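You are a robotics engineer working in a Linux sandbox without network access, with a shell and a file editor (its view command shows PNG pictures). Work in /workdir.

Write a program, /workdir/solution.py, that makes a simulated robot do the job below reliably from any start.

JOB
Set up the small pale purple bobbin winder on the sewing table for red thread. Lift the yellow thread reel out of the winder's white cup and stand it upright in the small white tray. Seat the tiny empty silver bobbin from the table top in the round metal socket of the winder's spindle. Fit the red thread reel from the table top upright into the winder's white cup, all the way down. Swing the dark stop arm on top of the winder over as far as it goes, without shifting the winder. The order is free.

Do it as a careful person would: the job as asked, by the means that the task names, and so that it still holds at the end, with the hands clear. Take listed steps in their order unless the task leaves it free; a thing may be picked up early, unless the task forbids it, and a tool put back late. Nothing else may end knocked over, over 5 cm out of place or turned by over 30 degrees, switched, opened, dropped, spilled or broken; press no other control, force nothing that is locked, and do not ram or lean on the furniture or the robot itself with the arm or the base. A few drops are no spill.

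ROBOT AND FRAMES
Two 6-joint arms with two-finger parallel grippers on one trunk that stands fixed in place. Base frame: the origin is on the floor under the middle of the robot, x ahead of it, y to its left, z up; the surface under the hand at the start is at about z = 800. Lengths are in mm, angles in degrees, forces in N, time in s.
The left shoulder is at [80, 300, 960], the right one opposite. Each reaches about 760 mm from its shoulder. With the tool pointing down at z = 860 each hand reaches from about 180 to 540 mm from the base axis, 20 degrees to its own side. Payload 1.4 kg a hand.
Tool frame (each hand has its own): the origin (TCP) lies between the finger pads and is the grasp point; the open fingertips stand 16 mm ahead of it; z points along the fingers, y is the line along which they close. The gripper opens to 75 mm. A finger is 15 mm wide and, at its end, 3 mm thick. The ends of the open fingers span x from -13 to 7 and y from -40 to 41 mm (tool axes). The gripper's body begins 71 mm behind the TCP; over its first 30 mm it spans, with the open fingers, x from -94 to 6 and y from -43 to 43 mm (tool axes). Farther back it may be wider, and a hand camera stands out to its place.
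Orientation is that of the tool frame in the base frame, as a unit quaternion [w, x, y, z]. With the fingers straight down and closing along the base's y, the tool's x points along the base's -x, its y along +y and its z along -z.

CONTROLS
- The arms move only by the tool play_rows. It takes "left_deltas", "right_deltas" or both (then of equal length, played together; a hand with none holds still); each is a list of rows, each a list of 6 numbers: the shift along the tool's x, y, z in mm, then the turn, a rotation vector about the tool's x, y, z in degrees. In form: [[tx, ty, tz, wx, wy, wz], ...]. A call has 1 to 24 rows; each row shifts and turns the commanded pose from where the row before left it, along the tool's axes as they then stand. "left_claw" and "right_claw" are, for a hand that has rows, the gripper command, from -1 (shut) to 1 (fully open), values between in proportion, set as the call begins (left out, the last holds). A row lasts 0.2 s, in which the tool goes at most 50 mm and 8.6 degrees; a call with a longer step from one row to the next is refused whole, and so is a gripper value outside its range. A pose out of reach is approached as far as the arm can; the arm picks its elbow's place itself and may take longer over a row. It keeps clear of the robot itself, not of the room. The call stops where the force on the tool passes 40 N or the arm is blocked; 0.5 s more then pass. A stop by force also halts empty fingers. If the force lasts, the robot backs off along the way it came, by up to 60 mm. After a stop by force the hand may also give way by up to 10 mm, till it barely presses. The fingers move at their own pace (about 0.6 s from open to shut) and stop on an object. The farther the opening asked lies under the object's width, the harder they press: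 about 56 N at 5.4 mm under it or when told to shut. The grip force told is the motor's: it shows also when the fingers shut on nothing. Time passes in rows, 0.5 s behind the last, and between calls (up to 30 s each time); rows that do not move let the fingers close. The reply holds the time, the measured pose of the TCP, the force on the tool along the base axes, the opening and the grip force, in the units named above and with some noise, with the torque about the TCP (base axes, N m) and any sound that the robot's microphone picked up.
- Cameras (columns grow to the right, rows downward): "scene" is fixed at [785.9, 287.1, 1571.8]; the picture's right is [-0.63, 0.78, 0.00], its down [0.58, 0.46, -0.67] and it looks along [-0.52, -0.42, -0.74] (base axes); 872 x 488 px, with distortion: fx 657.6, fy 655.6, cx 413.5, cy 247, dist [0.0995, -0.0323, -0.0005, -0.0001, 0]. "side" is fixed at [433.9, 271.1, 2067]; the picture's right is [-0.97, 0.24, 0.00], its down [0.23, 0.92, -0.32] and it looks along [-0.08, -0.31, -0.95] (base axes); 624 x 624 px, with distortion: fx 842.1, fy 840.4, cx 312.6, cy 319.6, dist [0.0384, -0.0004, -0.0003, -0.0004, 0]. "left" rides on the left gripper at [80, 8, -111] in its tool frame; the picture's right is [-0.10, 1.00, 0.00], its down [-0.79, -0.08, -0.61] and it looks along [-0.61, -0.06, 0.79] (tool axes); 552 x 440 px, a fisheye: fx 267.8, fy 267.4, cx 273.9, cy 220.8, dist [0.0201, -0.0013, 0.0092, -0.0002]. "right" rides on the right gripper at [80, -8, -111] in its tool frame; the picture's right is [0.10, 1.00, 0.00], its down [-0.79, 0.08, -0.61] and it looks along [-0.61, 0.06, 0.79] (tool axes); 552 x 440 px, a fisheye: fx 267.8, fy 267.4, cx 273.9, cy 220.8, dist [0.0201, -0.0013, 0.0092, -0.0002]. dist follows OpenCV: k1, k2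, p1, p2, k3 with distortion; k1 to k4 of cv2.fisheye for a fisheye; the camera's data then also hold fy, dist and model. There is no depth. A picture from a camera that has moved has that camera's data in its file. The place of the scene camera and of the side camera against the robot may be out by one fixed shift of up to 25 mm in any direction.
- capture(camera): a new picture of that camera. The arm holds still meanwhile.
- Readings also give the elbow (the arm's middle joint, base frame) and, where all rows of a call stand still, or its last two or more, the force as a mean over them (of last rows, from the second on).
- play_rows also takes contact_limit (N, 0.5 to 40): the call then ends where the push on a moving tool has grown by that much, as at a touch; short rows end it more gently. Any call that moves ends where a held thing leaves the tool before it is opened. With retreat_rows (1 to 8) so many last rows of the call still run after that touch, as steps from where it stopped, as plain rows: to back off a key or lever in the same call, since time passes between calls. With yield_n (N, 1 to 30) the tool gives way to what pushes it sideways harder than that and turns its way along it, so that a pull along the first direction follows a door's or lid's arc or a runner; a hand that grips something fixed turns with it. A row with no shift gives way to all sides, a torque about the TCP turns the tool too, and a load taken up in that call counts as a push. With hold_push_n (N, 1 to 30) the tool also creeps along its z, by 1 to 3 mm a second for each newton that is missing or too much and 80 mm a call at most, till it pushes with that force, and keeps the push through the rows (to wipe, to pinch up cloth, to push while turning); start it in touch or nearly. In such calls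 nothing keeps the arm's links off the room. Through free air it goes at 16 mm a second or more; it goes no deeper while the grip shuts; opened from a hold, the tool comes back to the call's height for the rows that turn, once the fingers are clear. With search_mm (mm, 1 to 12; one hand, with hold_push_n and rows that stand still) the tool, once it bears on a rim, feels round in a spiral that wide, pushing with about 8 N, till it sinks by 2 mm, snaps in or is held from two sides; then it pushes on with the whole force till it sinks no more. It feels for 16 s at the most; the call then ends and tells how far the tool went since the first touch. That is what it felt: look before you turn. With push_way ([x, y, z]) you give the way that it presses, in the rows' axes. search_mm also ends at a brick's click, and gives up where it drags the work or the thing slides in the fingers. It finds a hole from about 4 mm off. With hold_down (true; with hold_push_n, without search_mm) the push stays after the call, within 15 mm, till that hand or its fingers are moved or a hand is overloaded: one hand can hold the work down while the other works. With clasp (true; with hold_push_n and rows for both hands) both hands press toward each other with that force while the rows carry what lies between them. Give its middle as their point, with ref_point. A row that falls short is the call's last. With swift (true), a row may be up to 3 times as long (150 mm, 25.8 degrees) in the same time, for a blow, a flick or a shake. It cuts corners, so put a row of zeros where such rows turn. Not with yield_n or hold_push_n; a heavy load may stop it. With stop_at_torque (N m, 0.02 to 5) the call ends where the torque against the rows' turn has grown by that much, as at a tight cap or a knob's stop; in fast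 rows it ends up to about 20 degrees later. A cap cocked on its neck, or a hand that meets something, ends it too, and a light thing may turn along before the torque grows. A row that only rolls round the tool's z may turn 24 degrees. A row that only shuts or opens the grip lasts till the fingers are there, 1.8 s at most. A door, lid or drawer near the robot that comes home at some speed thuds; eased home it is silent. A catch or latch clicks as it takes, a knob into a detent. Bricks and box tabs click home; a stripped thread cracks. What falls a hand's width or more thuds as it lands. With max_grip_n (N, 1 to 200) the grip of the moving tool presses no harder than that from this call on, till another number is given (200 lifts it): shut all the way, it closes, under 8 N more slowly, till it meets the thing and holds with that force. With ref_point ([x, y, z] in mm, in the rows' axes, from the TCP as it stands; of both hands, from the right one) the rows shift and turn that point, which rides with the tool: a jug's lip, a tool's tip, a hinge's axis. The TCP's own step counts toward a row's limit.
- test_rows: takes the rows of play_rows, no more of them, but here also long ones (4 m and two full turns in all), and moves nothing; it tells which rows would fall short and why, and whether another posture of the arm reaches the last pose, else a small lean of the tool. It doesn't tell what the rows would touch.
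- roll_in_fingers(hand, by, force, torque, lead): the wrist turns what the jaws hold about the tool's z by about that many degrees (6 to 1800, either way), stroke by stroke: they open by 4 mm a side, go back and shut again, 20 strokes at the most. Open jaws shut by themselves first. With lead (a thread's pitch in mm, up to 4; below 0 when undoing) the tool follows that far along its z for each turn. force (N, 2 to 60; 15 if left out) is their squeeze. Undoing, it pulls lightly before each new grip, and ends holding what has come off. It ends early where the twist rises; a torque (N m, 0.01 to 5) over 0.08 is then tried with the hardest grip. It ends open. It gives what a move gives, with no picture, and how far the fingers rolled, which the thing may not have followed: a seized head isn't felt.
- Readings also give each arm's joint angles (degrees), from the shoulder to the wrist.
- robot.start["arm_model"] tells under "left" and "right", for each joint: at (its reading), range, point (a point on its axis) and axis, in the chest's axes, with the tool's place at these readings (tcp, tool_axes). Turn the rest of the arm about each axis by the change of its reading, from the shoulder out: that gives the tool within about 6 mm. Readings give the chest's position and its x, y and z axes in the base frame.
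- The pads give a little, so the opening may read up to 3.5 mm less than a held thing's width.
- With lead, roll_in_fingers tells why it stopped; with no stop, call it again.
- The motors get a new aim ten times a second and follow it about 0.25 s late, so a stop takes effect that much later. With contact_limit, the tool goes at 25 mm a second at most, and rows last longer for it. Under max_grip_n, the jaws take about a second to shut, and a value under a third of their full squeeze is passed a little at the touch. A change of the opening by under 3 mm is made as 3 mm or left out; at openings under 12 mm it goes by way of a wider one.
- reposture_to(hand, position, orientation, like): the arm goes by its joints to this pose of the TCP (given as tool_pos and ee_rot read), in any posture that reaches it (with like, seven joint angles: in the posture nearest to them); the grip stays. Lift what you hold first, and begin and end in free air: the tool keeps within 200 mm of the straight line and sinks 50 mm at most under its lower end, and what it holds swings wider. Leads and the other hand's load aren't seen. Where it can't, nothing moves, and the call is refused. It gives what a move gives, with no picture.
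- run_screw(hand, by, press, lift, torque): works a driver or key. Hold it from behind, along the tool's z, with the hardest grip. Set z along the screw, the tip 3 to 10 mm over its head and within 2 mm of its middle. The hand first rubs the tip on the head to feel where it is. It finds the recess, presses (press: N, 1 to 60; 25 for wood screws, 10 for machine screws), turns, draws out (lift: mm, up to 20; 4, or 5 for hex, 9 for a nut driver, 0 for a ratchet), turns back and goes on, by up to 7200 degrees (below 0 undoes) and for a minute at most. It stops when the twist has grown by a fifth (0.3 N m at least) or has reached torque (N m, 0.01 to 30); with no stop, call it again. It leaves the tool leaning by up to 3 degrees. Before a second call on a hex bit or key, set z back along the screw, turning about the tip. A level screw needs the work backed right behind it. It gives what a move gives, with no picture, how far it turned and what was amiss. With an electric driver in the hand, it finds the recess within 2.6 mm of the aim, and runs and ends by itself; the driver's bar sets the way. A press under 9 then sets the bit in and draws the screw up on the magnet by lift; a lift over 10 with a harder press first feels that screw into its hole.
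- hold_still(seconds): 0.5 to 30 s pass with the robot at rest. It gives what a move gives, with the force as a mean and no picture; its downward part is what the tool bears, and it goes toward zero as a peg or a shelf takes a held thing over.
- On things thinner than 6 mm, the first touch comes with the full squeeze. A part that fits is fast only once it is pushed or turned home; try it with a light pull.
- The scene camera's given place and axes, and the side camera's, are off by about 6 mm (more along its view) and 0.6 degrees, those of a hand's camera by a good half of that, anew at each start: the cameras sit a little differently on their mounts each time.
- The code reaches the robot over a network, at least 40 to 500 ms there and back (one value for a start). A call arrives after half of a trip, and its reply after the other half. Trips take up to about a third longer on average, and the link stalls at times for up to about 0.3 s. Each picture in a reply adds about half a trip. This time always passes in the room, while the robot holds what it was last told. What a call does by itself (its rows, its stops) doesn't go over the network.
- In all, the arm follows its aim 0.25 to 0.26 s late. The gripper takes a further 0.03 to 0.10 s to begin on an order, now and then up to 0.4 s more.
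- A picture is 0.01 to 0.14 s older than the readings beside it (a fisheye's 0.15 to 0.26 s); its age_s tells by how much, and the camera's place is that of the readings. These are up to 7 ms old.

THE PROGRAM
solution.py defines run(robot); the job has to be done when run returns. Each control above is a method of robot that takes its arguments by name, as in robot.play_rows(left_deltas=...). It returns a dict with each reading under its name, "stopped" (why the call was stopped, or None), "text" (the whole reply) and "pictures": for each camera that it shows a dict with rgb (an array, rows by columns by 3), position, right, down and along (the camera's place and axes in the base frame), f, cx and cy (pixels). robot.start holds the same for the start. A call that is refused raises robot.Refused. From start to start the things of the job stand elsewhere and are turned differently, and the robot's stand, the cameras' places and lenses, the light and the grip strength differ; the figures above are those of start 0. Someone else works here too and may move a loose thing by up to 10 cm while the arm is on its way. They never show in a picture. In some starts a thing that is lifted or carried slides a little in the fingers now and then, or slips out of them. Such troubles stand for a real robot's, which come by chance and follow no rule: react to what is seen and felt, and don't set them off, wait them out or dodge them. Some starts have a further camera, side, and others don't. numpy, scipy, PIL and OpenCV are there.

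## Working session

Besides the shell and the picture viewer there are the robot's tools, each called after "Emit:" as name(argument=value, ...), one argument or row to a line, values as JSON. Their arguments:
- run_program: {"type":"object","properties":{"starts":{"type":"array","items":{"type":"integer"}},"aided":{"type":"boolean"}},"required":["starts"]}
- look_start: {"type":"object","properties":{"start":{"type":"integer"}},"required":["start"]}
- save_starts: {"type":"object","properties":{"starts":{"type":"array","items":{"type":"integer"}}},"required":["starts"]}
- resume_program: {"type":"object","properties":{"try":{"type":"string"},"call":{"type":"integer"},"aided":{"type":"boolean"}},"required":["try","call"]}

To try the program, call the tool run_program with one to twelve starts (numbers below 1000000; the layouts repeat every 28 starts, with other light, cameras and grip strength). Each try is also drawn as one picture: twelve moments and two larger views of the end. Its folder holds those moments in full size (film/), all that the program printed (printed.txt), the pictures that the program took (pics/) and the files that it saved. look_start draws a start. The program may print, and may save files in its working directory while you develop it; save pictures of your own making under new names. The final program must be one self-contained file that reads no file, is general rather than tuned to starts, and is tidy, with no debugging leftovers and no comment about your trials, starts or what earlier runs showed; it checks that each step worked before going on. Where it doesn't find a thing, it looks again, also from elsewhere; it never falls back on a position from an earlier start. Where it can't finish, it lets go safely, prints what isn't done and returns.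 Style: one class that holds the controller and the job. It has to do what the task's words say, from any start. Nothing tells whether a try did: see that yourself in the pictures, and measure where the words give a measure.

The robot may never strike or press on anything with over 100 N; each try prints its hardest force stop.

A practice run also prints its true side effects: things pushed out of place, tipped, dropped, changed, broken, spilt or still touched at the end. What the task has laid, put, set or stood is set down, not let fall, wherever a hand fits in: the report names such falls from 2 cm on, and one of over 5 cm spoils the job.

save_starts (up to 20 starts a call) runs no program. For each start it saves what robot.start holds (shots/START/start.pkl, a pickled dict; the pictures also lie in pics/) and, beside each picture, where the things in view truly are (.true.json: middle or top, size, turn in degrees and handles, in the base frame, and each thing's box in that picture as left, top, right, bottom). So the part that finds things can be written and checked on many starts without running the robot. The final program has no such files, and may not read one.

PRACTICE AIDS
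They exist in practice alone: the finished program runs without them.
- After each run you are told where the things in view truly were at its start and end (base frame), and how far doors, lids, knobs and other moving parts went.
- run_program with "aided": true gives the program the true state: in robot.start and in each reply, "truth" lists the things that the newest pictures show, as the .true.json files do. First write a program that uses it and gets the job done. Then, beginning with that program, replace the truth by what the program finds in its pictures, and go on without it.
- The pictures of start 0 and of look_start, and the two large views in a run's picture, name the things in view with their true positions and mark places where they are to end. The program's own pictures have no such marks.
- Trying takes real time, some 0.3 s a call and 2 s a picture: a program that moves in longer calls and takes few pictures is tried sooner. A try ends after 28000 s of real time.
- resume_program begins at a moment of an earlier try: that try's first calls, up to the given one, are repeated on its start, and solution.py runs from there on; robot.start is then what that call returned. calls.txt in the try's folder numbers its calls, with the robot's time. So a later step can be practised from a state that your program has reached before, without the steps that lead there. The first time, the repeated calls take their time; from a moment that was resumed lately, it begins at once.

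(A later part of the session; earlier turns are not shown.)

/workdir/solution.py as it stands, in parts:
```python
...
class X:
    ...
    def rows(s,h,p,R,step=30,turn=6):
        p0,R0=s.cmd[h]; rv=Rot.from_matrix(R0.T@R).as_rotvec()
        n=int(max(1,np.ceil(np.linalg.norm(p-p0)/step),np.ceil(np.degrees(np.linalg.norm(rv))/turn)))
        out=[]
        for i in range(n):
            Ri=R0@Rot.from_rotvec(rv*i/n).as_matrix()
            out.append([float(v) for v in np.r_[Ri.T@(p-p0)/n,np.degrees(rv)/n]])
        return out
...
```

```bash
cd /workdir; cat > dev/base.py <<'E'
import pickle, numpy as np
from scipy.spatial.transform import Rotation as Rot
np.set_printoptions(precision=1,suppress=True,linewidth=200)
IDX=[0,1,3,4,5,6]
def rv(v): return Rot.from_rotvec(v).as_matrix()
def lg(R): return Rot.from_matrix(R).as_rotvec()
def tool(az,th):
    a,t=np.radians(az),np.radians(th)
    z=np.array([np.sin(t)*np.cos(a),np.sin(t)*np.sin(a),-np.cos(t)]); y=np.array([-np.sin(a),np.cos(a),0])
    return np.stack([np.cross(y,z),y,z],1)
def pose(r,h):
    q=r[h+'_ee_rot']; return np.array(r[h+'_tool_pos'],float), Rot.from_quat([q[1],q[2],q[3],q[0]]).as_matrix()
def azi(p,h='right'): return np.degrees(np.arctan2(p[1]-(300 if h=='left' else -300),p[0]-60))
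class Arm:
    def __init__(s,start,h):
        m=start['arm_model'][h]; c=np.array(start['chest position'])
        s.at=np.array(m['at'])[IDX]; s.rg=np.array(m['range'])[IDX]; s.pt=np.array(m['point'])[IDX]+c
        s.ax=np.array(m['axis'])[IDX]; s.ax/=np.linalg.norm(s.ax,axis=1)[:,None]
        s.tcp=np.array(m['tcp'])+c; s.R=Rot.from_matrix(np.array(m['tool_axes']).T).as_matrix()
    def fk(s,q,jac=False):
        R=np.eye(3); t=np.zeros(3); P=[];A=[]
        for i in range(6):
            P.append(R@s.pt[i]+t); A.append(R@s.ax[i])
            Ri=rv(s.ax[i]*np.radians(q[i]-s.at[i])); t=R@(s.pt[i]-Ri@s.pt[i])+t; R=R@Ri
        p=R@s.tcp+t
        if jac: return p,R@s.R,np.vstack([np.cross(A,p-np.array(P)).T,np.array(A).T])*np.pi/180
        return p,R@s.R
    def ik(s,p,R,q=None):
        q=s.at.copy() if q is None else np.array(q,float)
        for _ in range(60):
            P,Q,J=s.fk(q,True); e=np.r_[p-P,200*lg(R@Q.T)]; J=J*np.array([1,1,1,200,200,200])[:,None]
            if np.linalg.norm(e)<1e-4: break
            d=np.linalg.solve(J.T@J+1e-3*np.eye(6),J.T@e); q=np.clip(q+d*min(1,15/np.abs(d).max()),s.rg[:,0],s.rg[:,1])
        assert np.linalg.norm(e)<0.01,(p,q,e)
        return q
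class X:
    def __init__(s,robot):
        s.r=robot; s.last=robot.start; s.arm={h:Arm(robot.start,h) for h in('left','right')}
        s.q={h:s.arm[h].at.copy() for h in s.arm}; s.log=[]; s.moves=[]
    def path(s,h,qs,claw=None,quiet=False,**kw):
        A=s.arm[h]; rows=[]; p0,R0=A.fk(s.q[h]); q0=s.q[h]
        for q in qs:
            p,R=A.fk(q); rows.append([float(v) for v in np.r_[R0.T@(p-p0),np.degrees(lg(R0.T@R))]]); p0,R0=p,R
        while rows:
            a={h+'_deltas':rows[:24]}; rows=rows[24:]
            if claw is not None: a[h+'_claw']=claw
            s.last=s.r.play_rows(**a,**kw)
        s.q[h]=np.array(qs[-1]); P,Q=pose(s.last,h); qm=np.array(s.last[h+'_joint angles'])[IDX]
        s.moves.append(dict(h=h,q0=q0,qs=qs,r={k:v for k,v in s.last.items() if k not in('truth','pictures')}))
        if not quiet: print(h,'cmd',p0,'err',P-p0,'dq',qm-s.q[h],'F',s.last[h+'_force'],s.last[h+'_width'],s.last['stopped'] or '')
        return s.last
    def goq(s,h,q,step=30,still=1,**kw):
        A=s.arm[h]; p0,R0=A.fk(s.q[h]); p,R=A.fk(q)
        n=int(max(1,np.ceil(np.linalg.norm(p-p0)/step),np.ceil(np.degrees(np.linalg.norm(lg(R0.T@R)))/6)))
        return s.path(h,[s.q[h]+(q-s.q[h])*(i+1)/n for i in range(n)]+[q]*still,**kw)
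    def go(s,h,p,R,**kw): return s.goq(h,s.arm[h].ik(np.array(p,float),R,s.q[h]),**kw)
    def snap(s,*cams,tag=''):
        for c in cams:
            r=dict(s.r.capture(camera=c)); r['tag']=tag; r['q']=dict(s.q); r['last']={k:v for k,v in s.last.items() if k not in('truth','pictures')}; s.log.append(r)
    def save(s): pickle.dump(dict(log=s.log,moves=s.moves,start=dict(s.r.start)),open('log.pkl','wb'))
E
cat dev/base.py > solution.py; cat >> solution.py <<'E'
def run(robot):
    x=X(robot)
    x.go('right',[397,-298,980],tool(0,10))
    for p,th in [((420,-200,1000),15),((440,-120,1000),15),((470,-140,960),15),((520,-130,930),22),((540,-130,900),30),((560,-120,900),40),((590,-110,900),40),((590,-110,885),40),((590,-110,950),40),((540,-60,950),40),((540,-60,900),40),((450,0,900),30),((409,121,900),30),((409,121,840),40),((409,121,950),40),((400,-110,900),40),((400,-304,920),40),((440,-304,900),40),((440,-304,850),40),((440,-304,950),40),((560,-120,950),40)]:
        x.go('right',p,tool(azi(p),th),quiet=True); x.snap('right')
    x.snap('scene','side')
    q0=x.q['right'].copy()
    for j in range(6):
        for d in [.5,1,1.5,2,2.5,3,2.5,2,1.5,1,.5,0,-.5,-1,-1.5,-2,-2.5,-3,-2,-1,0]:
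            q=q0.copy(); q[j]+=d*(1 if j<3 else 1.5); x.goq('right',q,quiet=True,still=0)
    x.save()
E
python3 - <<'E'
import sys; sys.path.insert(0,'/workdir/dev')
from base import *
S=pickle.load(open('/workdir/shots/0/start.pkl','rb')); A=Arm(S,'right')
for p,th in [((397,-298,980),10),((420,-200,1000),15),((440,-120,1000),15),((470,-140,960),15),((520,-130,930),22),((540,-130,900),30),((590,-110,950),40),((409,121,900),30),((409,121,950),40),((400,-304,920),40)]:
    print(p,A.ik(np.array(p,float),tool(azi(p),th)))
E
```

```text
(397, -298, 980) [ 0.3 14.6 87.1 68.3 90.   0. ]
(420, -200, 1000) [15.5 18.5 77.6 68.8 90.   0. ]
(440, -120, 1000) [25.3 30.8 60.  74.2 90.   0. ]
(470, -140, 960) [21.3 34.5 63.3 67.2 90.   0. ]
(520, -130, 930) [20.3 39.8 62.4 55.7 90.   0. ]
(540, -130, 900) [19.5 36.8 76.3 36.9 90.   0. ]
(590, -110, 950) [19.7 40.1 63.6 36.4 90.   0. ]
(409, 121, 900) [50.3 46.9 59.2 43.9 90.   0. ]
(409, 121, 950) [50.3 35.7 70.7 33.5 90.   0. ]
(400, -304, 920) [ -0.7  -8.  132.4  15.6  90.   -0. ]
```

Emit:
run_program(
  starts=[0],
  aided=true,
)

```text
start 0: the program ran to its end; ended at 147 s after 171 calls; force stops 0; side effects: none; picture: runs/004_start0/film.png
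truly, at the start (base frame, mm): thread reel middle [590.0, -35.0, 883.0], turned 90.0 degrees; bobbin tray top [420.0, -110.0, 803.0], turned 90.0 degrees; empty bobbin middle [409.0, 121.0, 806.0], turned 16.0 degrees; winder spindle top [590.0, -110.0, 858.0], turned -90.0 degrees; thread reel middle [495.0, -304.0, 828.0], turned -20.0 degrees; winder reel cup top [590.0, -35.0, 855.0], turned -90.0 degrees; bobbin winder stop arm middle [580.0, -153.0, 867.0], turned to 0.0 degrees (shut 0.0, open 25.0); sewing machine power switch middle [535.0, 190.0, 832.0], turned to -0.0 degrees (shut 0.0, open 24.0); wound bobbin middle [575.0, 350.0, 866.0], turned 90.0 degrees; bobbin winder power switch middle [520.0, -145.0, 829.0], turned to -0.0 degrees (shut 0.0, open 24.0); bobbin tray middle [420.0, -110.0, 807.0], turned 90.0 degrees; sewing machine stitch dial middle [590.0, 210.0, 940.0], turned to -60.0 degrees (shut -60.0, open 60.0); sewing machine middle [642.0, 378.0, 953.0], turned -90.0 degrees; sewing machine speed dial middle [590.0, 205.0, 1040.0], turned to -60.0 degrees (shut -60.0, open 60.0); bobbin winder spindle middle [590.0, -110.0, 858.0], turned to -0.0 degrees (shut 0.0, open 360.0); bobbin winder middle [580.0, -90.0, 834.0], turned -90.0 degrees
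truly, at the end (base frame, mm): thread reel middle [590.0, -35.0, 883.0], turned 90.0 degrees; bobbin tray top [420.0, -110.0, 803.0], turned 90.0 degrees; empty bobbin middle [409.0, 121.0, 806.0], turned 16.0 degrees; winder spindle top [590.0, -110.0, 858.0], turned -90.0 degrees; thread reel middle [495.0, -304.0, 828.0], turned -20.0 degrees; winder reel cup top [590.0, -35.0, 855.0], turned -90.0 degrees; bobbin winder stop arm middle [580.0, -153.0, 867.0], turned to 0.0 degrees (shut 0.0, open 25.0); bobbin winder spindle middle [590.0, -110.0, 858.0], turned to -0.0 degrees (shut 0.0, open 360.0); bobbin winder middle [580.0, -90.0, 834.0], turned -90.0 degrees; bobbin winder power switch middle [520.0, -145.0, 829.0], turned to -0.0 degrees (shut 0.0, open 24.0); sewing machine power switch middle [535.0, 190.0, 832.0], turned to -0.0 degrees (shut 0.0, open 24.0); wound bobbin middle [575.0, 350.0, 866.0], turned 90.0 degrees; bobbin tray middle [420.0, -110.0, 807.0], turned 90.0 degrees; sewing machine stitch dial middle [590.0, 210.0, 940.0], turned to -60.0 degrees (shut -60.0, open 60.0); bobbin winder cord middle [762.0, -156.0, 826.0]; sewing machine middle [642.0, 378.0, 953.0], turned -90.0 degrees
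truly, parts that move: bobbin winder stop arm turns from 0 (shut) to 25 (open) degrees: 0 at the start, 0 to 0 on the way, 0 at the end; sewing machine power switch turns from 0 (shut) to 24 (open) degrees: -0 at the start, -0 to -0 on the way, -0 at the end; bobbin winder power switch turns from 0 (shut) to 24 (open) degrees: -0 at the start, -0 to -0 on the way, -0 at the end; sewing machine stitch dial turns from -60 (shut) to 60 (open) degrees: -60 at the start, -60 to -60 on the way, -60 at the end; sewing machine speed dial turns from -60 (shut) to 60 (open) degrees: -60 at the start, -60 to -60 on the way, -60 at the end; bobbin winder spindle turns from 0 (shut) to 360 (open) degrees: -0 at the start, -0 to -0 on the way, -0 at the end; sewing machine start key slides from 0 (shut) to 3 (open) mm: -0 at the start, -0 to -0 on the way, -0 at the end; sewing machine handwheel turns from 0 (shut) to 360 (open) degrees: 0 at the start, 0 to 0 on the way, 0 at the end
right cmd [ 397. -298.  980.] err [-0.4  0.  -4. ] dq [-0.   0.7  0.1  0.1 -0.2 -0.3] F [0.9, 0.2, -1.3] 75.0
```

```bash
cd /workdir; cat > dev/a1.py <<'E'
import sys; sys.path.insert(0,'/workdir/dev')
from base import *
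import cv2
D=pickle.load(open('/workdir/runs/004_start0/log.pkl','rb')); A=Arm(D['start'],'right')
np.set_printoptions(precision=2)
M=D['moves']
for m in M[:22]:
    P,Q=pose(m['r'],'right'); qm=np.array(m['r']['right_joint angles'])[IDX]; p,R=A.fk(qm)
    q2=A.ik(P,Q,qm)
    print(np.round(m['qs'][-1]-m['q0']),'lag',q2-m['qs'][-1],'fkerr',np.round(p-P,1))
for j in range(6):
    print('J',j+1)
    out=[]
    for m in M[22+21*j:22+21*(j+1)]:
        P,Q=pose(m['r'],'right'); q2=A.ik(P,Q,m['qs'][-1]); qm=np.array(m['r']['right_joint angles'])[IDX]
        out.append('%.1f:%.2f'%(m['qs'][-1][j]-M[21]['qs'][-1][j], qm[j]-M[21]['qs'][-1][j]))
    print(' '.join(out))
ims=[l['pictures']['right']['rgb'][...,::-1] for l in D['log'] if 'right' in l['pictures']]
sel=[1,2,3,4,6,7,8,10,13]
cv2.imwrite('/workdir/dev/m.png',np.vstack([np.hstack([ims[i] for i in sel[k:k+3]]) for k in (0,3,6)]))
E
python3 dev/a1.py
```

```text
[  0. -12.  -6.   8.   0.   0.] lag [-0.04  0.68  0.06  0.09 -0.14 -0.25] fkerr [-0.2  0.1 -0.1]
[15.  4. -9.  1. -0. -0.] lag [-0.3  -0.54  0.58 -0.39 -0.28 -0.05] fkerr [ 0.2 -0.  -0.1]
[ 10.  12. -18.   5.   0.   0.] lag [-0.05 -0.51 -0.02  0.15 -0.33 -0.06] fkerr [-0.  -0.1 -0.2]
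[-4.  4.  3. -7.  0.  0.] lag [ 0.14 -0.85 -0.34  0.34 -0.26  0.08] fkerr [-0.3  0.4  0.1]
[ -1.   5.  -1. -11.  -0.   0.] lag [ 0.34 -0.47 -0.56  1.1  -0.07  0.21] fkerr [ 0.1  0.  -0.2]
[ -1.  -3.  14. -19.  -0.   0.] lag [ 0.19  1.25 -0.33  0.5  -0.18  0.14] fkerr [0.1 0.1 0.2]
[  0.  -3.   9. -16.  -0.   0.] lag [ 0.03  0.82 -0.15  0.18 -0.05  0.3 ] fkerr [ 0.1 -0.1 -0.1]
[ -0.   7. -12.   5.   0.   0.] lag [ 0.06 -0.91  0.99 -0.6  -0.08  0.3 ] fkerr [-0.4  0.1 -0.2]
[-0.  1.  2. -3. -0. -0.] lag [ 0.04 -1.09 -0.13  0.45 -0.06  0.26] fkerr [-0.1 -0.6 -0.3]
[ -0.  -2. -12.  14.  -0.  -0.] lag [ 0.01  0.3   1.81 -0.78 -0.07  0.24] fkerr [ 0.2 -0.2  0.3]
[ 7. -7. 11. -4. -0. -0.] lag [-0.03  0.85 -0.36  0.44 -0.1   0.18] fkerr [-0.1 -0.4 -0.3]
[  0.   2.   8. -10.   0.  -0.] lag [ 0.12 -0.81 -0.5   0.52  0.13  0.23] fkerr [-0.6  0.3 -0.9]
[11. -2. -1. 13.  0. -0.] lag [ 0.01  0.52  0.93 -0.94  0.02  0.07] fkerr [-0.1 -0.   0.3]
[ 13.  14. -24.   9.   0.   0.] lag [-0.22 -1.1   1.46 -1.02 -0.1   0.11] fkerr [0.3 0.  0.3]
[ -0.  -5.  27. -32.  -0.   0.] lag [-0.11  0.9  -0.55  0.52 -0.05  0.16] fkerr [-0.1 -0.2 -0.7]
[ -0.  -6. -15.  22.  -0.  -0.] lag [-0.21  1.08 -0.16  0.43 -0.21  0.07] fkerr [-0.6  0.3 -0.6]
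[-21. -31.  54. -23.  -0.  -0.] lag [ 0.02  0.58 -0.03 -0.16 -0.02 -0.21] fkerr [-0.4 -0.1 -0.6]
[-30. -13.   7.   5.  -0.  -0.] lag [-0.07  0.74 -0.56 -0.43 -0.17 -0.07] fkerr [-0.1  0.4 -0.4]
[ 0. 11. -5. -6.  0.  0.] lag [-0.02 -0.36  0.43  0.42 -0.09  0.02] fkerr [0.4 0.3 0.5]
[ -0.   7.   6. -13.   0.   0.] lag [ 0.06 -0.15 -0.91  0.82 -0.09 -0.02] fkerr [-0.3 -0.3 -0.3]
[  0. -10. -14.  25.   0.   0.] lag [ 0.08  0.97  0.33 -0.7  -0.03  0.1 ] fkerr [-0.   0.1 -0.2]
[ 20.  33. -42.   9.   0.   0.] lag [-0.04 -0.6   0.81 -0.88 -0.22  0.19] fkerr [ 0.2  0.2 -0. ]
J 1
0.5:0.41 1.0:0.91 1.5:1.41 2.0:1.91 2.5:2.31 3.0:2.91 2.5:2.61 2.0:2.21 1.5:1.61 1.0:1.31 0.5:0.81 0.0:0.21 -0.5:-0.19 -1.0:-0.69 -1.5:-1.39 -2.0:-1.89 -2.5:-2.29 -3.0:-2.89 -2.0:-2.19 -1.0:-0.99 0.0:-0.09
J 2
0.5:0.04 1.0:0.74 1.5:1.14 2.0:1.54 2.5:1.84 3.0:2.64 2.5:2.64 2.0:2.54 1.5:2.54 1.0:2.34 0.5:1.54 0.0:1.14 -0.5:0.64 -1.0:-0.26 -1.5:-0.56 -2.0:-1.06 -2.5:-1.66 -3.0:-2.16 -2.0:-2.06 -1.0:-1.36 0.0:-0.66
J 3
0.5:0.05 1.0:0.55 1.5:1.25 2.0:1.75 2.5:2.15 3.0:3.05 2.5:2.75 2.0:2.35 1.5:1.45 1.0:1.05 0.5:0.65 0.0:0.05 -0.5:-0.25 -1.0:-1.15 -1.5:-1.25 -2.0:-1.65 -2.5:-2.05 -3.0:-2.65 -2.0:-1.95 -1.0:-0.65 0.0:-0.15
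J 4
0.7:0.21 1.5:0.71 2.2:1.71 3.0:2.51 3.7:3.21 4.5:4.01 3.7:3.61 3.0:3.61 2.2:2.71 1.5:2.31 0.7:1.11 0.0:0.81 -0.8:-0.29 -1.5:-0.59 -2.2:-1.79 -3.0:-2.19 -3.8:-3.89 -4.5:-4.09 -3.0:-3.49 -1.5:-1.89 0.0:-0.29
J 5
0.8:0.70 1.5:1.20 2.2:1.80 3.0:2.40 3.8:3.30 4.5:3.90 3.8:3.80 3.0:3.30 2.2:2.70 1.5:1.90 0.8:1.20 0.0:0.10 -0.8:-0.20 -1.5:-1.30 -2.2:-1.90 -3.0:-2.50 -3.8:-3.40 -4.5:-4.10 -3.0:-3.30 -1.5:-2.00 0.0:-0.60
J 6
0.8:0.60 1.5:1.30 2.2:2.10 3.0:2.80 3.8:3.50 4.5:4.20 3.8:4.00 3.0:3.60 2.2:2.50 1.5:1.80 0.8:1.20 -0.0:0.40 -0.8:-0.30 -1.5:-1.00 -2.2:-2.00 -3.0:-2.70 -3.8:-3.40 -4.5:-4.00 -3.0:-3.40 -1.5:-1.80 0.0:-0.20
```

View /workdir/dev/m.png

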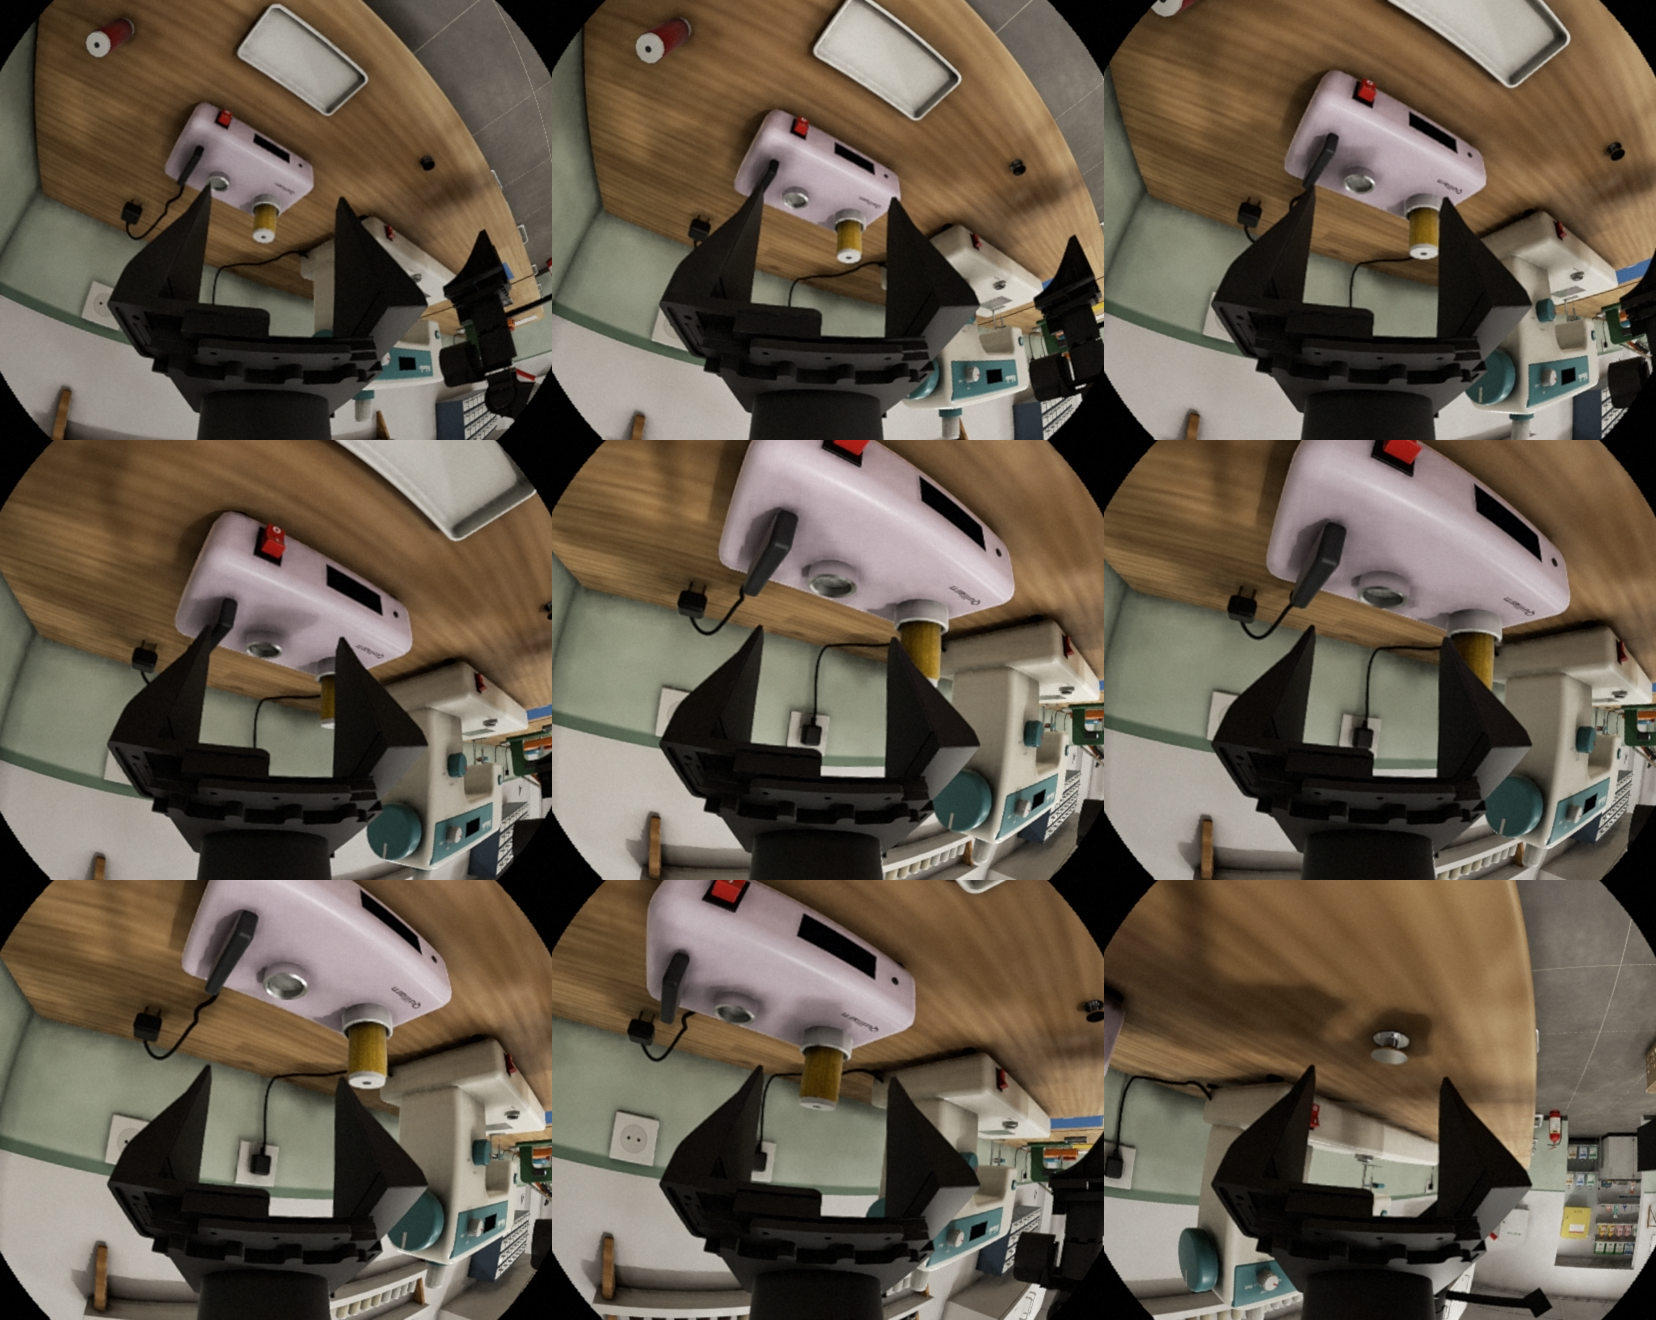

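```bash
cd /workdir; cat > dev/a2.py <<'E'
import sys; sys.path.insert(0,'/workdir/dev')
from base import *
import cv2
D=pickle.load(open('/workdir/runs/004_start0/log.pkl','rb'))
ims=[l['pictures']['right']['rgb'][...,::-1] for l in D['log'] if 'right' in l['pictures']]
def cr(i,x,y,w=100,k=5): 
    a=cv2.getRectSubPix(np.ascontiguousarray(ims[i]),(w,w),(x,y))[::-1,::-1]
    a=(255*(a/255.)**0.75).astype(np.uint8)
    return cv2.resize(a,(500,500),interpolation=cv2.INTER_CUBIC)
a=[cr(6,280,145),cr(6,222,112),cr(8,367,165),cr(13,286,168,60),cr(8,286,103),cr(18,275,200,130)]
cv2.imwrite('/workdir/dev/m.png',np.vstack([np.hstack(a[:3]),np.hstack(a[3:])]))
E
python3 dev/a2.py
```

```text
(no output)
```

View /workdir/dev/m.png

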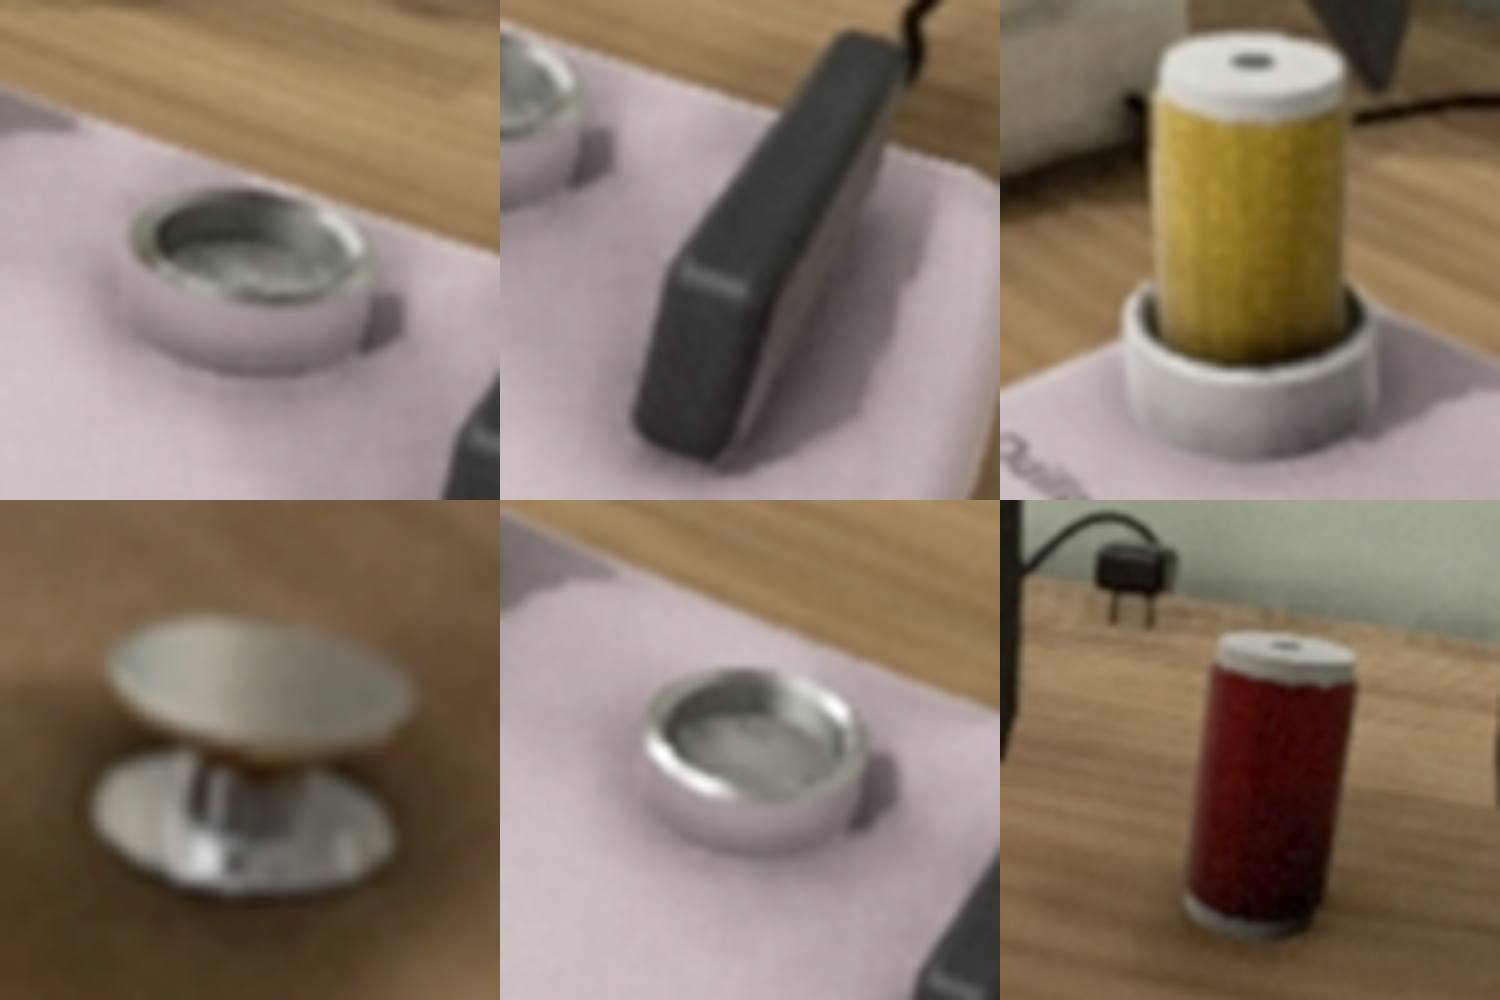

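```bash
cd /workdir; cat > dev/a1.py <<'E'
import sys; sys.path.insert(0,'/workdir/dev')
from base import *
D=pickle.load(open('/workdir/runs/004_start0/log.pkl','rb')); A=Arm(D['start'],'right')
np.set_printoptions(precision=2)
M=D['moves']
for m in M[22+21:22+21*2+8]:
    P,Q=pose(m['r'],'right'); q2=A.ik(P,Q,m['qs'][-1])
    print(m['qs'][-1]-M[21]['qs'][-1], q2-M[21]['qs'][-1],P,m['r']['right_force'])
for l in D['log'][:22]:
    P,Q=pose(l['last'],'right'); c=l['pictures']['right']; C=np.stack([c['right'],c['down'],c['along']],1)
    print(Q.T@(c['position']-P), (Q.T@C)[:,2], c['age_s'])
E
python3 dev/a1.py | cut -c1-150 | head -40
```

```text
[0.  0.5 0.  0.  0.  0. ] [-0.08  0.04 -0.26  0.34  0.04 -0.02] [ 560.1 -120.9  950.6] [-3.5, -0.4, 0.0]
[0. 1. 0. 0. 0. 0.] [-0.03  0.7  -0.4   0.31  0.07 -0.08] [ 560.5 -120.4  945.7] [-8.4, -3.1, -2.9]
[0.  1.5 0.  0.  0.  0. ] [-0.    1.04 -0.52  0.34  0.1   0.08] [ 560.7 -120.   943.4] [-0.3, -0.9, 0.7]
[0. 2. 0. 0. 0. 0.] [-0.09  1.53 -0.54  0.23 -0.01  0.05] [ 561.2 -120.4  939.4] [-6.9, -2.3, -0.4]
[0.  2.5 0.  0.  0.  0. ] [-0.07  1.79 -0.31 -0.    0.08  0.06] [ 561.  -120.5  936. ] [-0.7, -0.6, 0.9]
[0. 3. 0. 0. 0. 0.] [-0.01  2.51 -0.15  0.    0.04 -0.04] [ 559.8 -120.3  928.5] [-8.8, -3.1, -1.6]
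[0.  2.5 0.  0.  0.  0. ] [-0.04  2.54 -0.24  0.02  0.05  0.02] [ 560.2 -120.5  928.8] [-1.4, -0.3, -0.5]
[0. 2. 0. 0. 0. 0.] [-0.    2.6  -0.51  0.13  0.09  0.04] [ 560.8 -120.   929.8] [1.7, -0.1, -1.0]
[0.  1.5 0.  0.  0.  0. ] [ 0.    2.62 -0.62  0.32  0.08  0.05] [ 560.5 -120.   929.9] [7.8, 2.9, 0.2]
[0. 1. 0. 0. 0. 0.] [ 0.03  2.32 -0.41  0.2   0.13  0.06] [ 560.2 -120.   931.5] [4.4, 1.5, -0.6]
[0.  0.5 0.  0.  0.  0. ] [-0.09  1.64 -0.5   0.18 -0.06 -0.05] [ 561.1 -120.3  938.2] [1.4, 0.0, -1.6]
[0. 0. 0. 0. 0. 0.] [ 0.03  1.03 -0.21 -0.07  0.1  -0.01] [ 560.8 -119.7  942.3] [0.0, 0.4, -2.3]
[ 0.  -0.5  0.   0.   0.   0. ] [ 0.04  0.58 -0.23  0.04  0.19  0.06] [ 560.7 -119.9  946.2] [1.3, -0.2, -1.7]
[ 0. -1.  0.  0.  0.  0.] [ 0.02 -0.26 -0.29  0.04  0.07  0.02] [ 561.  -119.7  954.1] [4.5, 0.8, 0.4]
[ 0.  -1.5  0.   0.   0.   0. ] [-0.01 -0.48 -0.31  0.43  0.05  0.02] [ 559.8 -120.3  955.4] [8.5, 1.7, 0.3]
[ 0. -2.  0.  0.  0.  0.] [ 0.02 -1.08 -0.06  0.15  0.08  0.12] [ 559.8 -120.   959.7] [6.4, 2.0, -0.1]
[ 0.  -2.5  0.   0.   0.   0. ] [-0.05 -1.66 -0.13  0.17  0.01  0.04] [ 560.1 -120.4  965.3] [3.2, 0.9, -1.0]
[ 0. -3.  0.  0.  0.  0.] [-0.07 -2.24  0.07  0.04 -0.06 -0.  ] [ 559.8 -120.6  969.5] [4.8, 1.4, 0.1]
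[ 0. -2.  0.  0.  0.  0.] [-0.02 -2.11 -0.12  0.26  0.07  0.02] [ 559.7 -120.5  969.1] [-3.6, -1.0, -1.9]
[ 0. -1.  0.  0.  0.  0.] [-0.02 -1.34 -0.59  0.58  0.1   0.05] [ 560.4 -120.3  964.6] [-4.1, -1.6, -1.3]
[0. 0. 0. 0. 0. 0.] [ 0.02 -0.65 -0.38  0.04  0.04  0.02] [ 561.3 -119.4  958.2] [4.8, 1.6, 2.6]
[0.  0.  0.5 0.  0.  0. ] [-0.09 -0.45 -0.    0.19  0.01  0.07] [ 559.7 -121.   953.6] [-6.6, -2.3, -0.6]
[0. 0. 1. 0. 0. 0.] [-0.13 -0.43  0.49  0.06  0.01 -0.06] [ 558.4 -121.9  950.5] [-4.7, -0.2, 0.5]
[0.  0.  1.5 0.  0.  0. ] [-0.07 -0.45  1.17  0.01 -0.03  0.05] [ 555.7 -122.1  946.4] [-5.6, -1.4, -0.4]
[0. 0. 2. 0. 0. 0.] [-0.05 -0.45  1.68 -0.12  0.   -0.03] [ 554.1 -122.6  943.4] [4.0, 1.2, 2.6]
[0.  0.  2.5 0.  0.  0. ] [-0.07 -0.4   2.2  -0.21  0.03 -0.04] [ 552.4 -123.5  939.8] [-6.1, -1.8, -0.4]
[0. 0. 3. 0. 0. 0.] [-0.01 -0.35  2.87 -0.05  0.02 -0.04] [ 548.9 -124.2  934.8] [1.4, 0.7, 1.8]
[0.  0.  2.5 0.  0.  0. ] [ 0.06 -0.28  2.66  0.11  0.17 -0.02] [ 549.1 -123.9  935.2] [-1.1, -0.2, -0.1]
[0. 0. 2. 0. 0. 0.] [-0.02 -0.2   2.11  0.4  -0.08 -0.04] [ 550.3 -123.5  937.4] [-2.4, -1.2, -2.2]
[  81.29   -7.43 -110.38] [-0.61  0.06  0.79] 0.193
[  81.12   -7.11 -110.3 ] [-0.61  0.06  0.79] 0.196
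[  81.03   -6.97 -110.36] [-0.61  0.06  0.79] 0.208
[  81.36   -7.32 -110.3 ] [-0.61  0.06  0.79] 0.187
[  81.23   -7.21 -110.58] [-0.61  0.06  0.79] 0.19
[  81.21   -7.22 -110.9 ] [-0.61  0.06  0.79] 0.202
[  81.16   -7.42 -110.97] [-0.61  0.06  0.79] 0.215
[  81.78   -7.21 -110.55] [-0.61  0.06  0.79] 0.184
[  81.2    -7.15 -110.62] [-0.61  0.06  0.79] 0.196
[  81.01   -6.93 -110.64] [-0.61  0.06  0.79] 0.198
[  81.53   -7.63 -110.65] [-0.61  0.06  0.79] 0.201Traceback (most recent call last):
  File "/workdir/dev/a1.py", line 10, in <module>
    P,Q=pose(l['last'],'right'); c=l['pictures']['right']; C=np.stack([c['right'],c['down'],c['along']],1)
                                   ~~~~~~~~~~~~~^^^^^^^^^
KeyError: 'right'
```

```bash
cd /workdir; cat > dev/vis.py <<'E'
import numpy as np, cv2
from scipy.spatial.transform import Rotation as Rot
def cam_pose(c):
    return np.array(c['position'],float), Rot.from_matrix(np.stack([c['right'],c['down'],c['along']],1)).as_matrix()
def proj(c,X):
    X=np.asarray(X,float); k=c['dist']
    if c['model']=='fisheye':
        r=np.hypot(X[...,0],X[...,1])+1e-9; t=np.arctan2(r,X[...,2]); t2=t*t
        s=t*(1+t2*(k[0]+t2*(k[1]+t2*(k[2]+t2*k[3]))))/r; x,y=X[...,0]*s,X[...,1]*s
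    else:
        a,b=X[...,0]/X[...,2],X[...,1]/X[...,2]; r2=a*a+b*b; s=1+r2*(k[0]+r2*(k[1]+r2*k[4]))
        x=a*s+2*k[2]*a*b+k[3]*(r2+2*a*a); y=b*s+k[2]*(r2+2*b*b)+2*k[3]*a*b
    return np.stack([c['f']*x+c['cx'],c['fy']*y+c['cy']],-1)
def rays(c,uv):
    uv=np.asarray(uv,float); x=(uv[...,0]-c['cx'])/c['f']; y=(uv[...,1]-c['cy'])/c['fy']; k=c['dist']
    d=np.hypot(x,y)+1e-12; t=d.copy()
    if c['model']=='fisheye':
        for _ in range(12): t2=t*t; t=d/(1+t2*(k[0]+t2*(k[1]+t2*(k[2]+t2*k[3]))))
        return np.stack([np.sin(t)*x/d,np.sin(t)*y/d,np.cos(t)],-1)
    for _ in range(12): t2=t*t; t=d/(1+t2*(k[0]+t2*(k[1]+t2*k[4])))
    v=np.stack([t*x/d,t*y/d,np.ones_like(d)],-1); return v/np.linalg.norm(v,axis=-1,keepdims=True)
E
cat > dev/a2.py <<'E'
import sys; sys.path.insert(0,'/workdir/dev')
from base import *
from vis import *
D=pickle.load(open('/workdir/runs/004_start0/log.pkl','rb'))
cs=[l['pictures']['right'] for l in D['log'] if 'right' in l['pictures']]
def cr(i,x0,y0,x1,y1,k=4):
    c=cs[i]; a=c['rgb'][...,::-1]; a=(255*(a/255.)**0.7).astype(np.uint8)
    a=cv2.resize(a,None,fx=k,fy=k,interpolation=cv2.INTER_CUBIC)
    p,R=cam_pose(c)
    for P in [(590,-110,863),(590,-35,911),(520,-145,829),(560,-153,876),(525,-180,800),(525,0,800),(495,-304,856),(409,121,811)]:
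        u=(proj(c,(np.array(P)-p)@R)+.5)*k; cv2.drawMarker(a,tuple(int(v) for v in u),(0,255,0),0,12,1)
    for x in range(x0,x1,20): cv2.putText(a,str(x),(x*k,y0*k+12),0,.4,(0,255,255)); cv2.line(a,(x*k,y0*k),(x*k,y0*k+20),(0,255,255))
    for y in range(y0,y1,20): cv2.putText(a,str(y),(x0*k,y*k),0,.4,(0,255,255)); cv2.line(a,(x0*k,y*k),(x0*k+20,y*k),(0,255,255))
    return a[y0*k:y1*k,x0*k:x1*k]
cv2.imwrite('/workdir/dev/m.png',cr(4,160,60,430,290,5))
E
python3 dev/a2.py
```

```text
(no output)
```

View /workdir/dev/m.png

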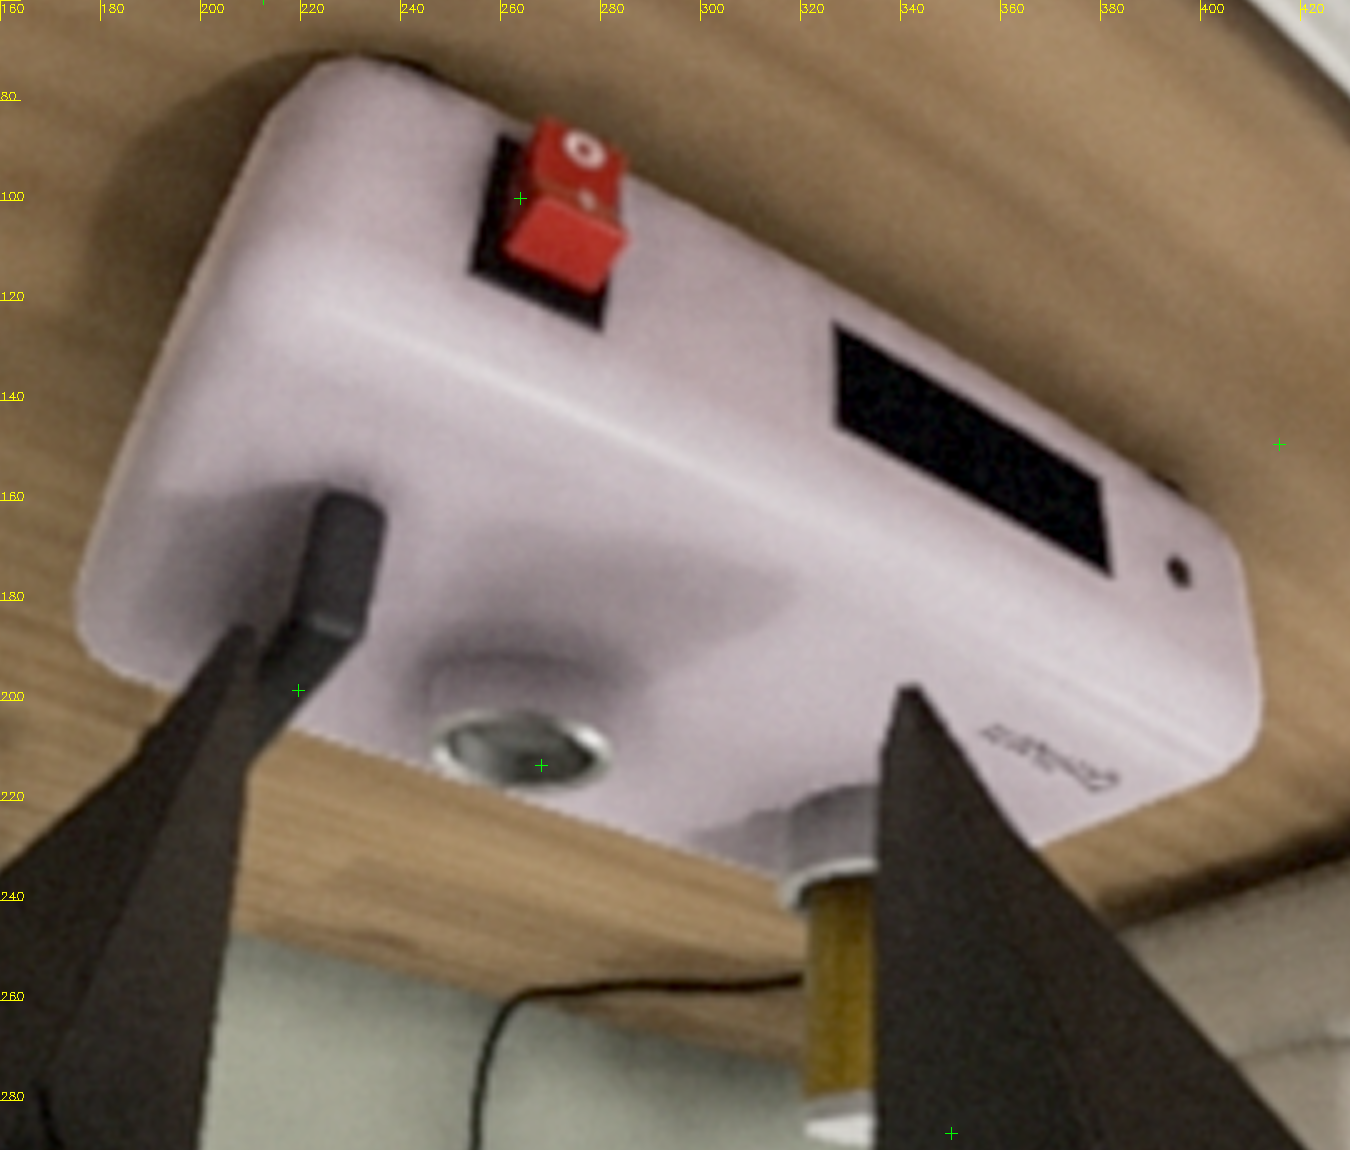

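```bash
cd /workdir; cat >> dev/vis.py <<'E'
from scipy.ndimage import map_coordinates
def unit(v): return v/np.linalg.norm(v,axis=-1,keepdims=True)
def box_outline(eye,half,rad,step=4.):
    """points, outward normals of the outline of a rounded box centred at 0"""
    core=np.array(half,float)-rad; P=[];N=[]
    for k in range(3):
        i,j=(k+1)%3,(k+2)%3
        for si in(-1,1):
            for sj in(-1,1):
                d=np.array([eye[i]-si*core[i],eye[j]-sj*core[j]]); L=np.hypot(*d)
                for sg in(-1,1):
                    a=np.arctan2(d[1],d[0])+sg*np.arccos(min(1,rad/L)); n=np.zeros(3); n[i],n[j]=np.cos(a),np.sin(a)
                    if n[i]*si>=0 and n[j]*sj>=0:
                        m=max(2,int(2*core[k]/step)); p=np.zeros((m,3)); p[:,k]=((np.arange(m)+.5)/m*2-1)*core[k]; p[:,i]=si*core[i]; p[:,j]=sj*core[j]
                        P.append(p+rad*n); N.append(np.tile(n,(m,1)))
    a=np.arange(0,2*np.pi,min(step/rad,.5))
    for s in np.array(np.meshgrid([-1,1],[-1,1],[-1,1])).reshape(3,-1).T:
        d=eye-s*core; L=np.linalg.norm(d); d=d/L; u=unit(np.cross(d,[0,0,1.])); v=np.cross(d,u); c=rad/L
        n=c*d+np.sqrt(1-c*c)*(np.cos(a)[:,None]*u+np.sin(a)[:,None]*v); n=n[(n*s>=0).all(1)]
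        P.append(s*core+rad*n); N.append(n)
    return np.vstack(P),np.vstack(N)
E
cat > dev/w1.py <<'E'
import sys; sys.path.insert(0,'/workdir/dev')
from base import *
from vis import *
from scipy.optimize import least_squares
D=pickle.load(open('/workdir/runs/004_start0/log.pkl','rb'))
cs=[l['pictures']['right'] for l in D['log'] if 'right' in l['pictures']]
c=cs[4]; p0,R0=cam_pose(c); O=np.array([580,-90,800.])
B=c['rgb'][...,2].astype(float)
def search(c,p,R,P,N,L):
    u=proj(c,(P-p)@R); n=unit(proj(c,(P+.1*N-p)@R)-u); s=np.arange(-L,L+.01,.5)
    g=u[:,None]+s[None,:,None]*n[:,None]; v=map_coordinates(B,[g[...,1],g[...,0]],order=1,mode='nearest')
    d=v[:,:-2]-v[:,2:]; k=d.argmax(1); ok=(d.max(1)>12)&(v[np.arange(len(k)),np.minimum(k+6,len(s)-1)]>40)
    return u+n*s[k+1][:,None],n,ok
x=np.zeros(6)
def ps(x): return p0+x[:3], rv(x[3:]/200)@R0
for L in(20,12,6,4):
    p,R=ps(x); P,N=box_outline(p-O-[0,0,27],(55,90,25),12); P=P+O+[0,0,27]
    t,n,ok=search(c,p,R,P,N,L)
    def f(x):
        p,R=ps(x); return np.r_[((proj(c,(P-p)@R)-t)*n).sum(1)[ok],x*.02]
    x=least_squares(f,x,loss='cauchy',f_scale=L/5).x; print(x,ok.sum(),np.median(abs(f(x))))
p,R=ps(x)
def bp(uv,ax,val):
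    d=rays(c,np.array(uv))@R.T; return p+d*((val-p[ax])/d[...,ax])[...,None]-O
px=lambda X,Y:(160+(X+.5)/5-.5,60+(Y+.5)/5-.5)
print('display',bp([px(833,320),px(1102,480),px(1114,578),px(836,427)],0,524.5))
print('led',bp([px(1179,572)],0,525))
print('bezel',bp([px(498,133),px(468,273),px(604,332),px(615,270)],0,524))
print('socket',bp([px(432,742),px(612,757),px(522,710),px(522,788)],2,863))
print('arm',bp([px(322,493),px(385,505),px(295,620),px(365,635)],0,549))
E
python3 dev/w1.py
```

```text
[-12.1  14.7   7.2 -20.4  -4.2  -0.6] 61 0.734368931270172
[ -6.3  -0.2   1.8 -13.7  -6.6  10.7] 57 0.1837629988580992
[ -4.   -3.8   1.9 -12.1  -5.7  13.4] 59 0.14925760208981093
[  2.6 -13.9   1.7  -8.2  -3.8  21.4] 58 0.18572595748591425
display [[-55.5 -14.9  19.1]
 [-55.5  40.8  17.9]
 [-55.5  40.2  36.8]
 [-55.5 -15.   38.4]]
led [[-55.   59.8  26.4]]
bezel [[-56.  -66.6  17.9]
 [-56.  -66.8  43.4]
 [-56.  -49.5  42.7]
 [-56.  -48.9  31.9]]
socket [[ 13.7 -34.6  63. ]
 [  0.1 -11.3  63. ]
 [ -4.1 -29.   63. ]
 [ 19.  -16.2  63. ]]
arm [[-31.  -70.5  60.1]
 [-31.  -62.7  58.5]
 [-31.  -70.3  77.3]
 [-31.  -62.1  76.2]]
```

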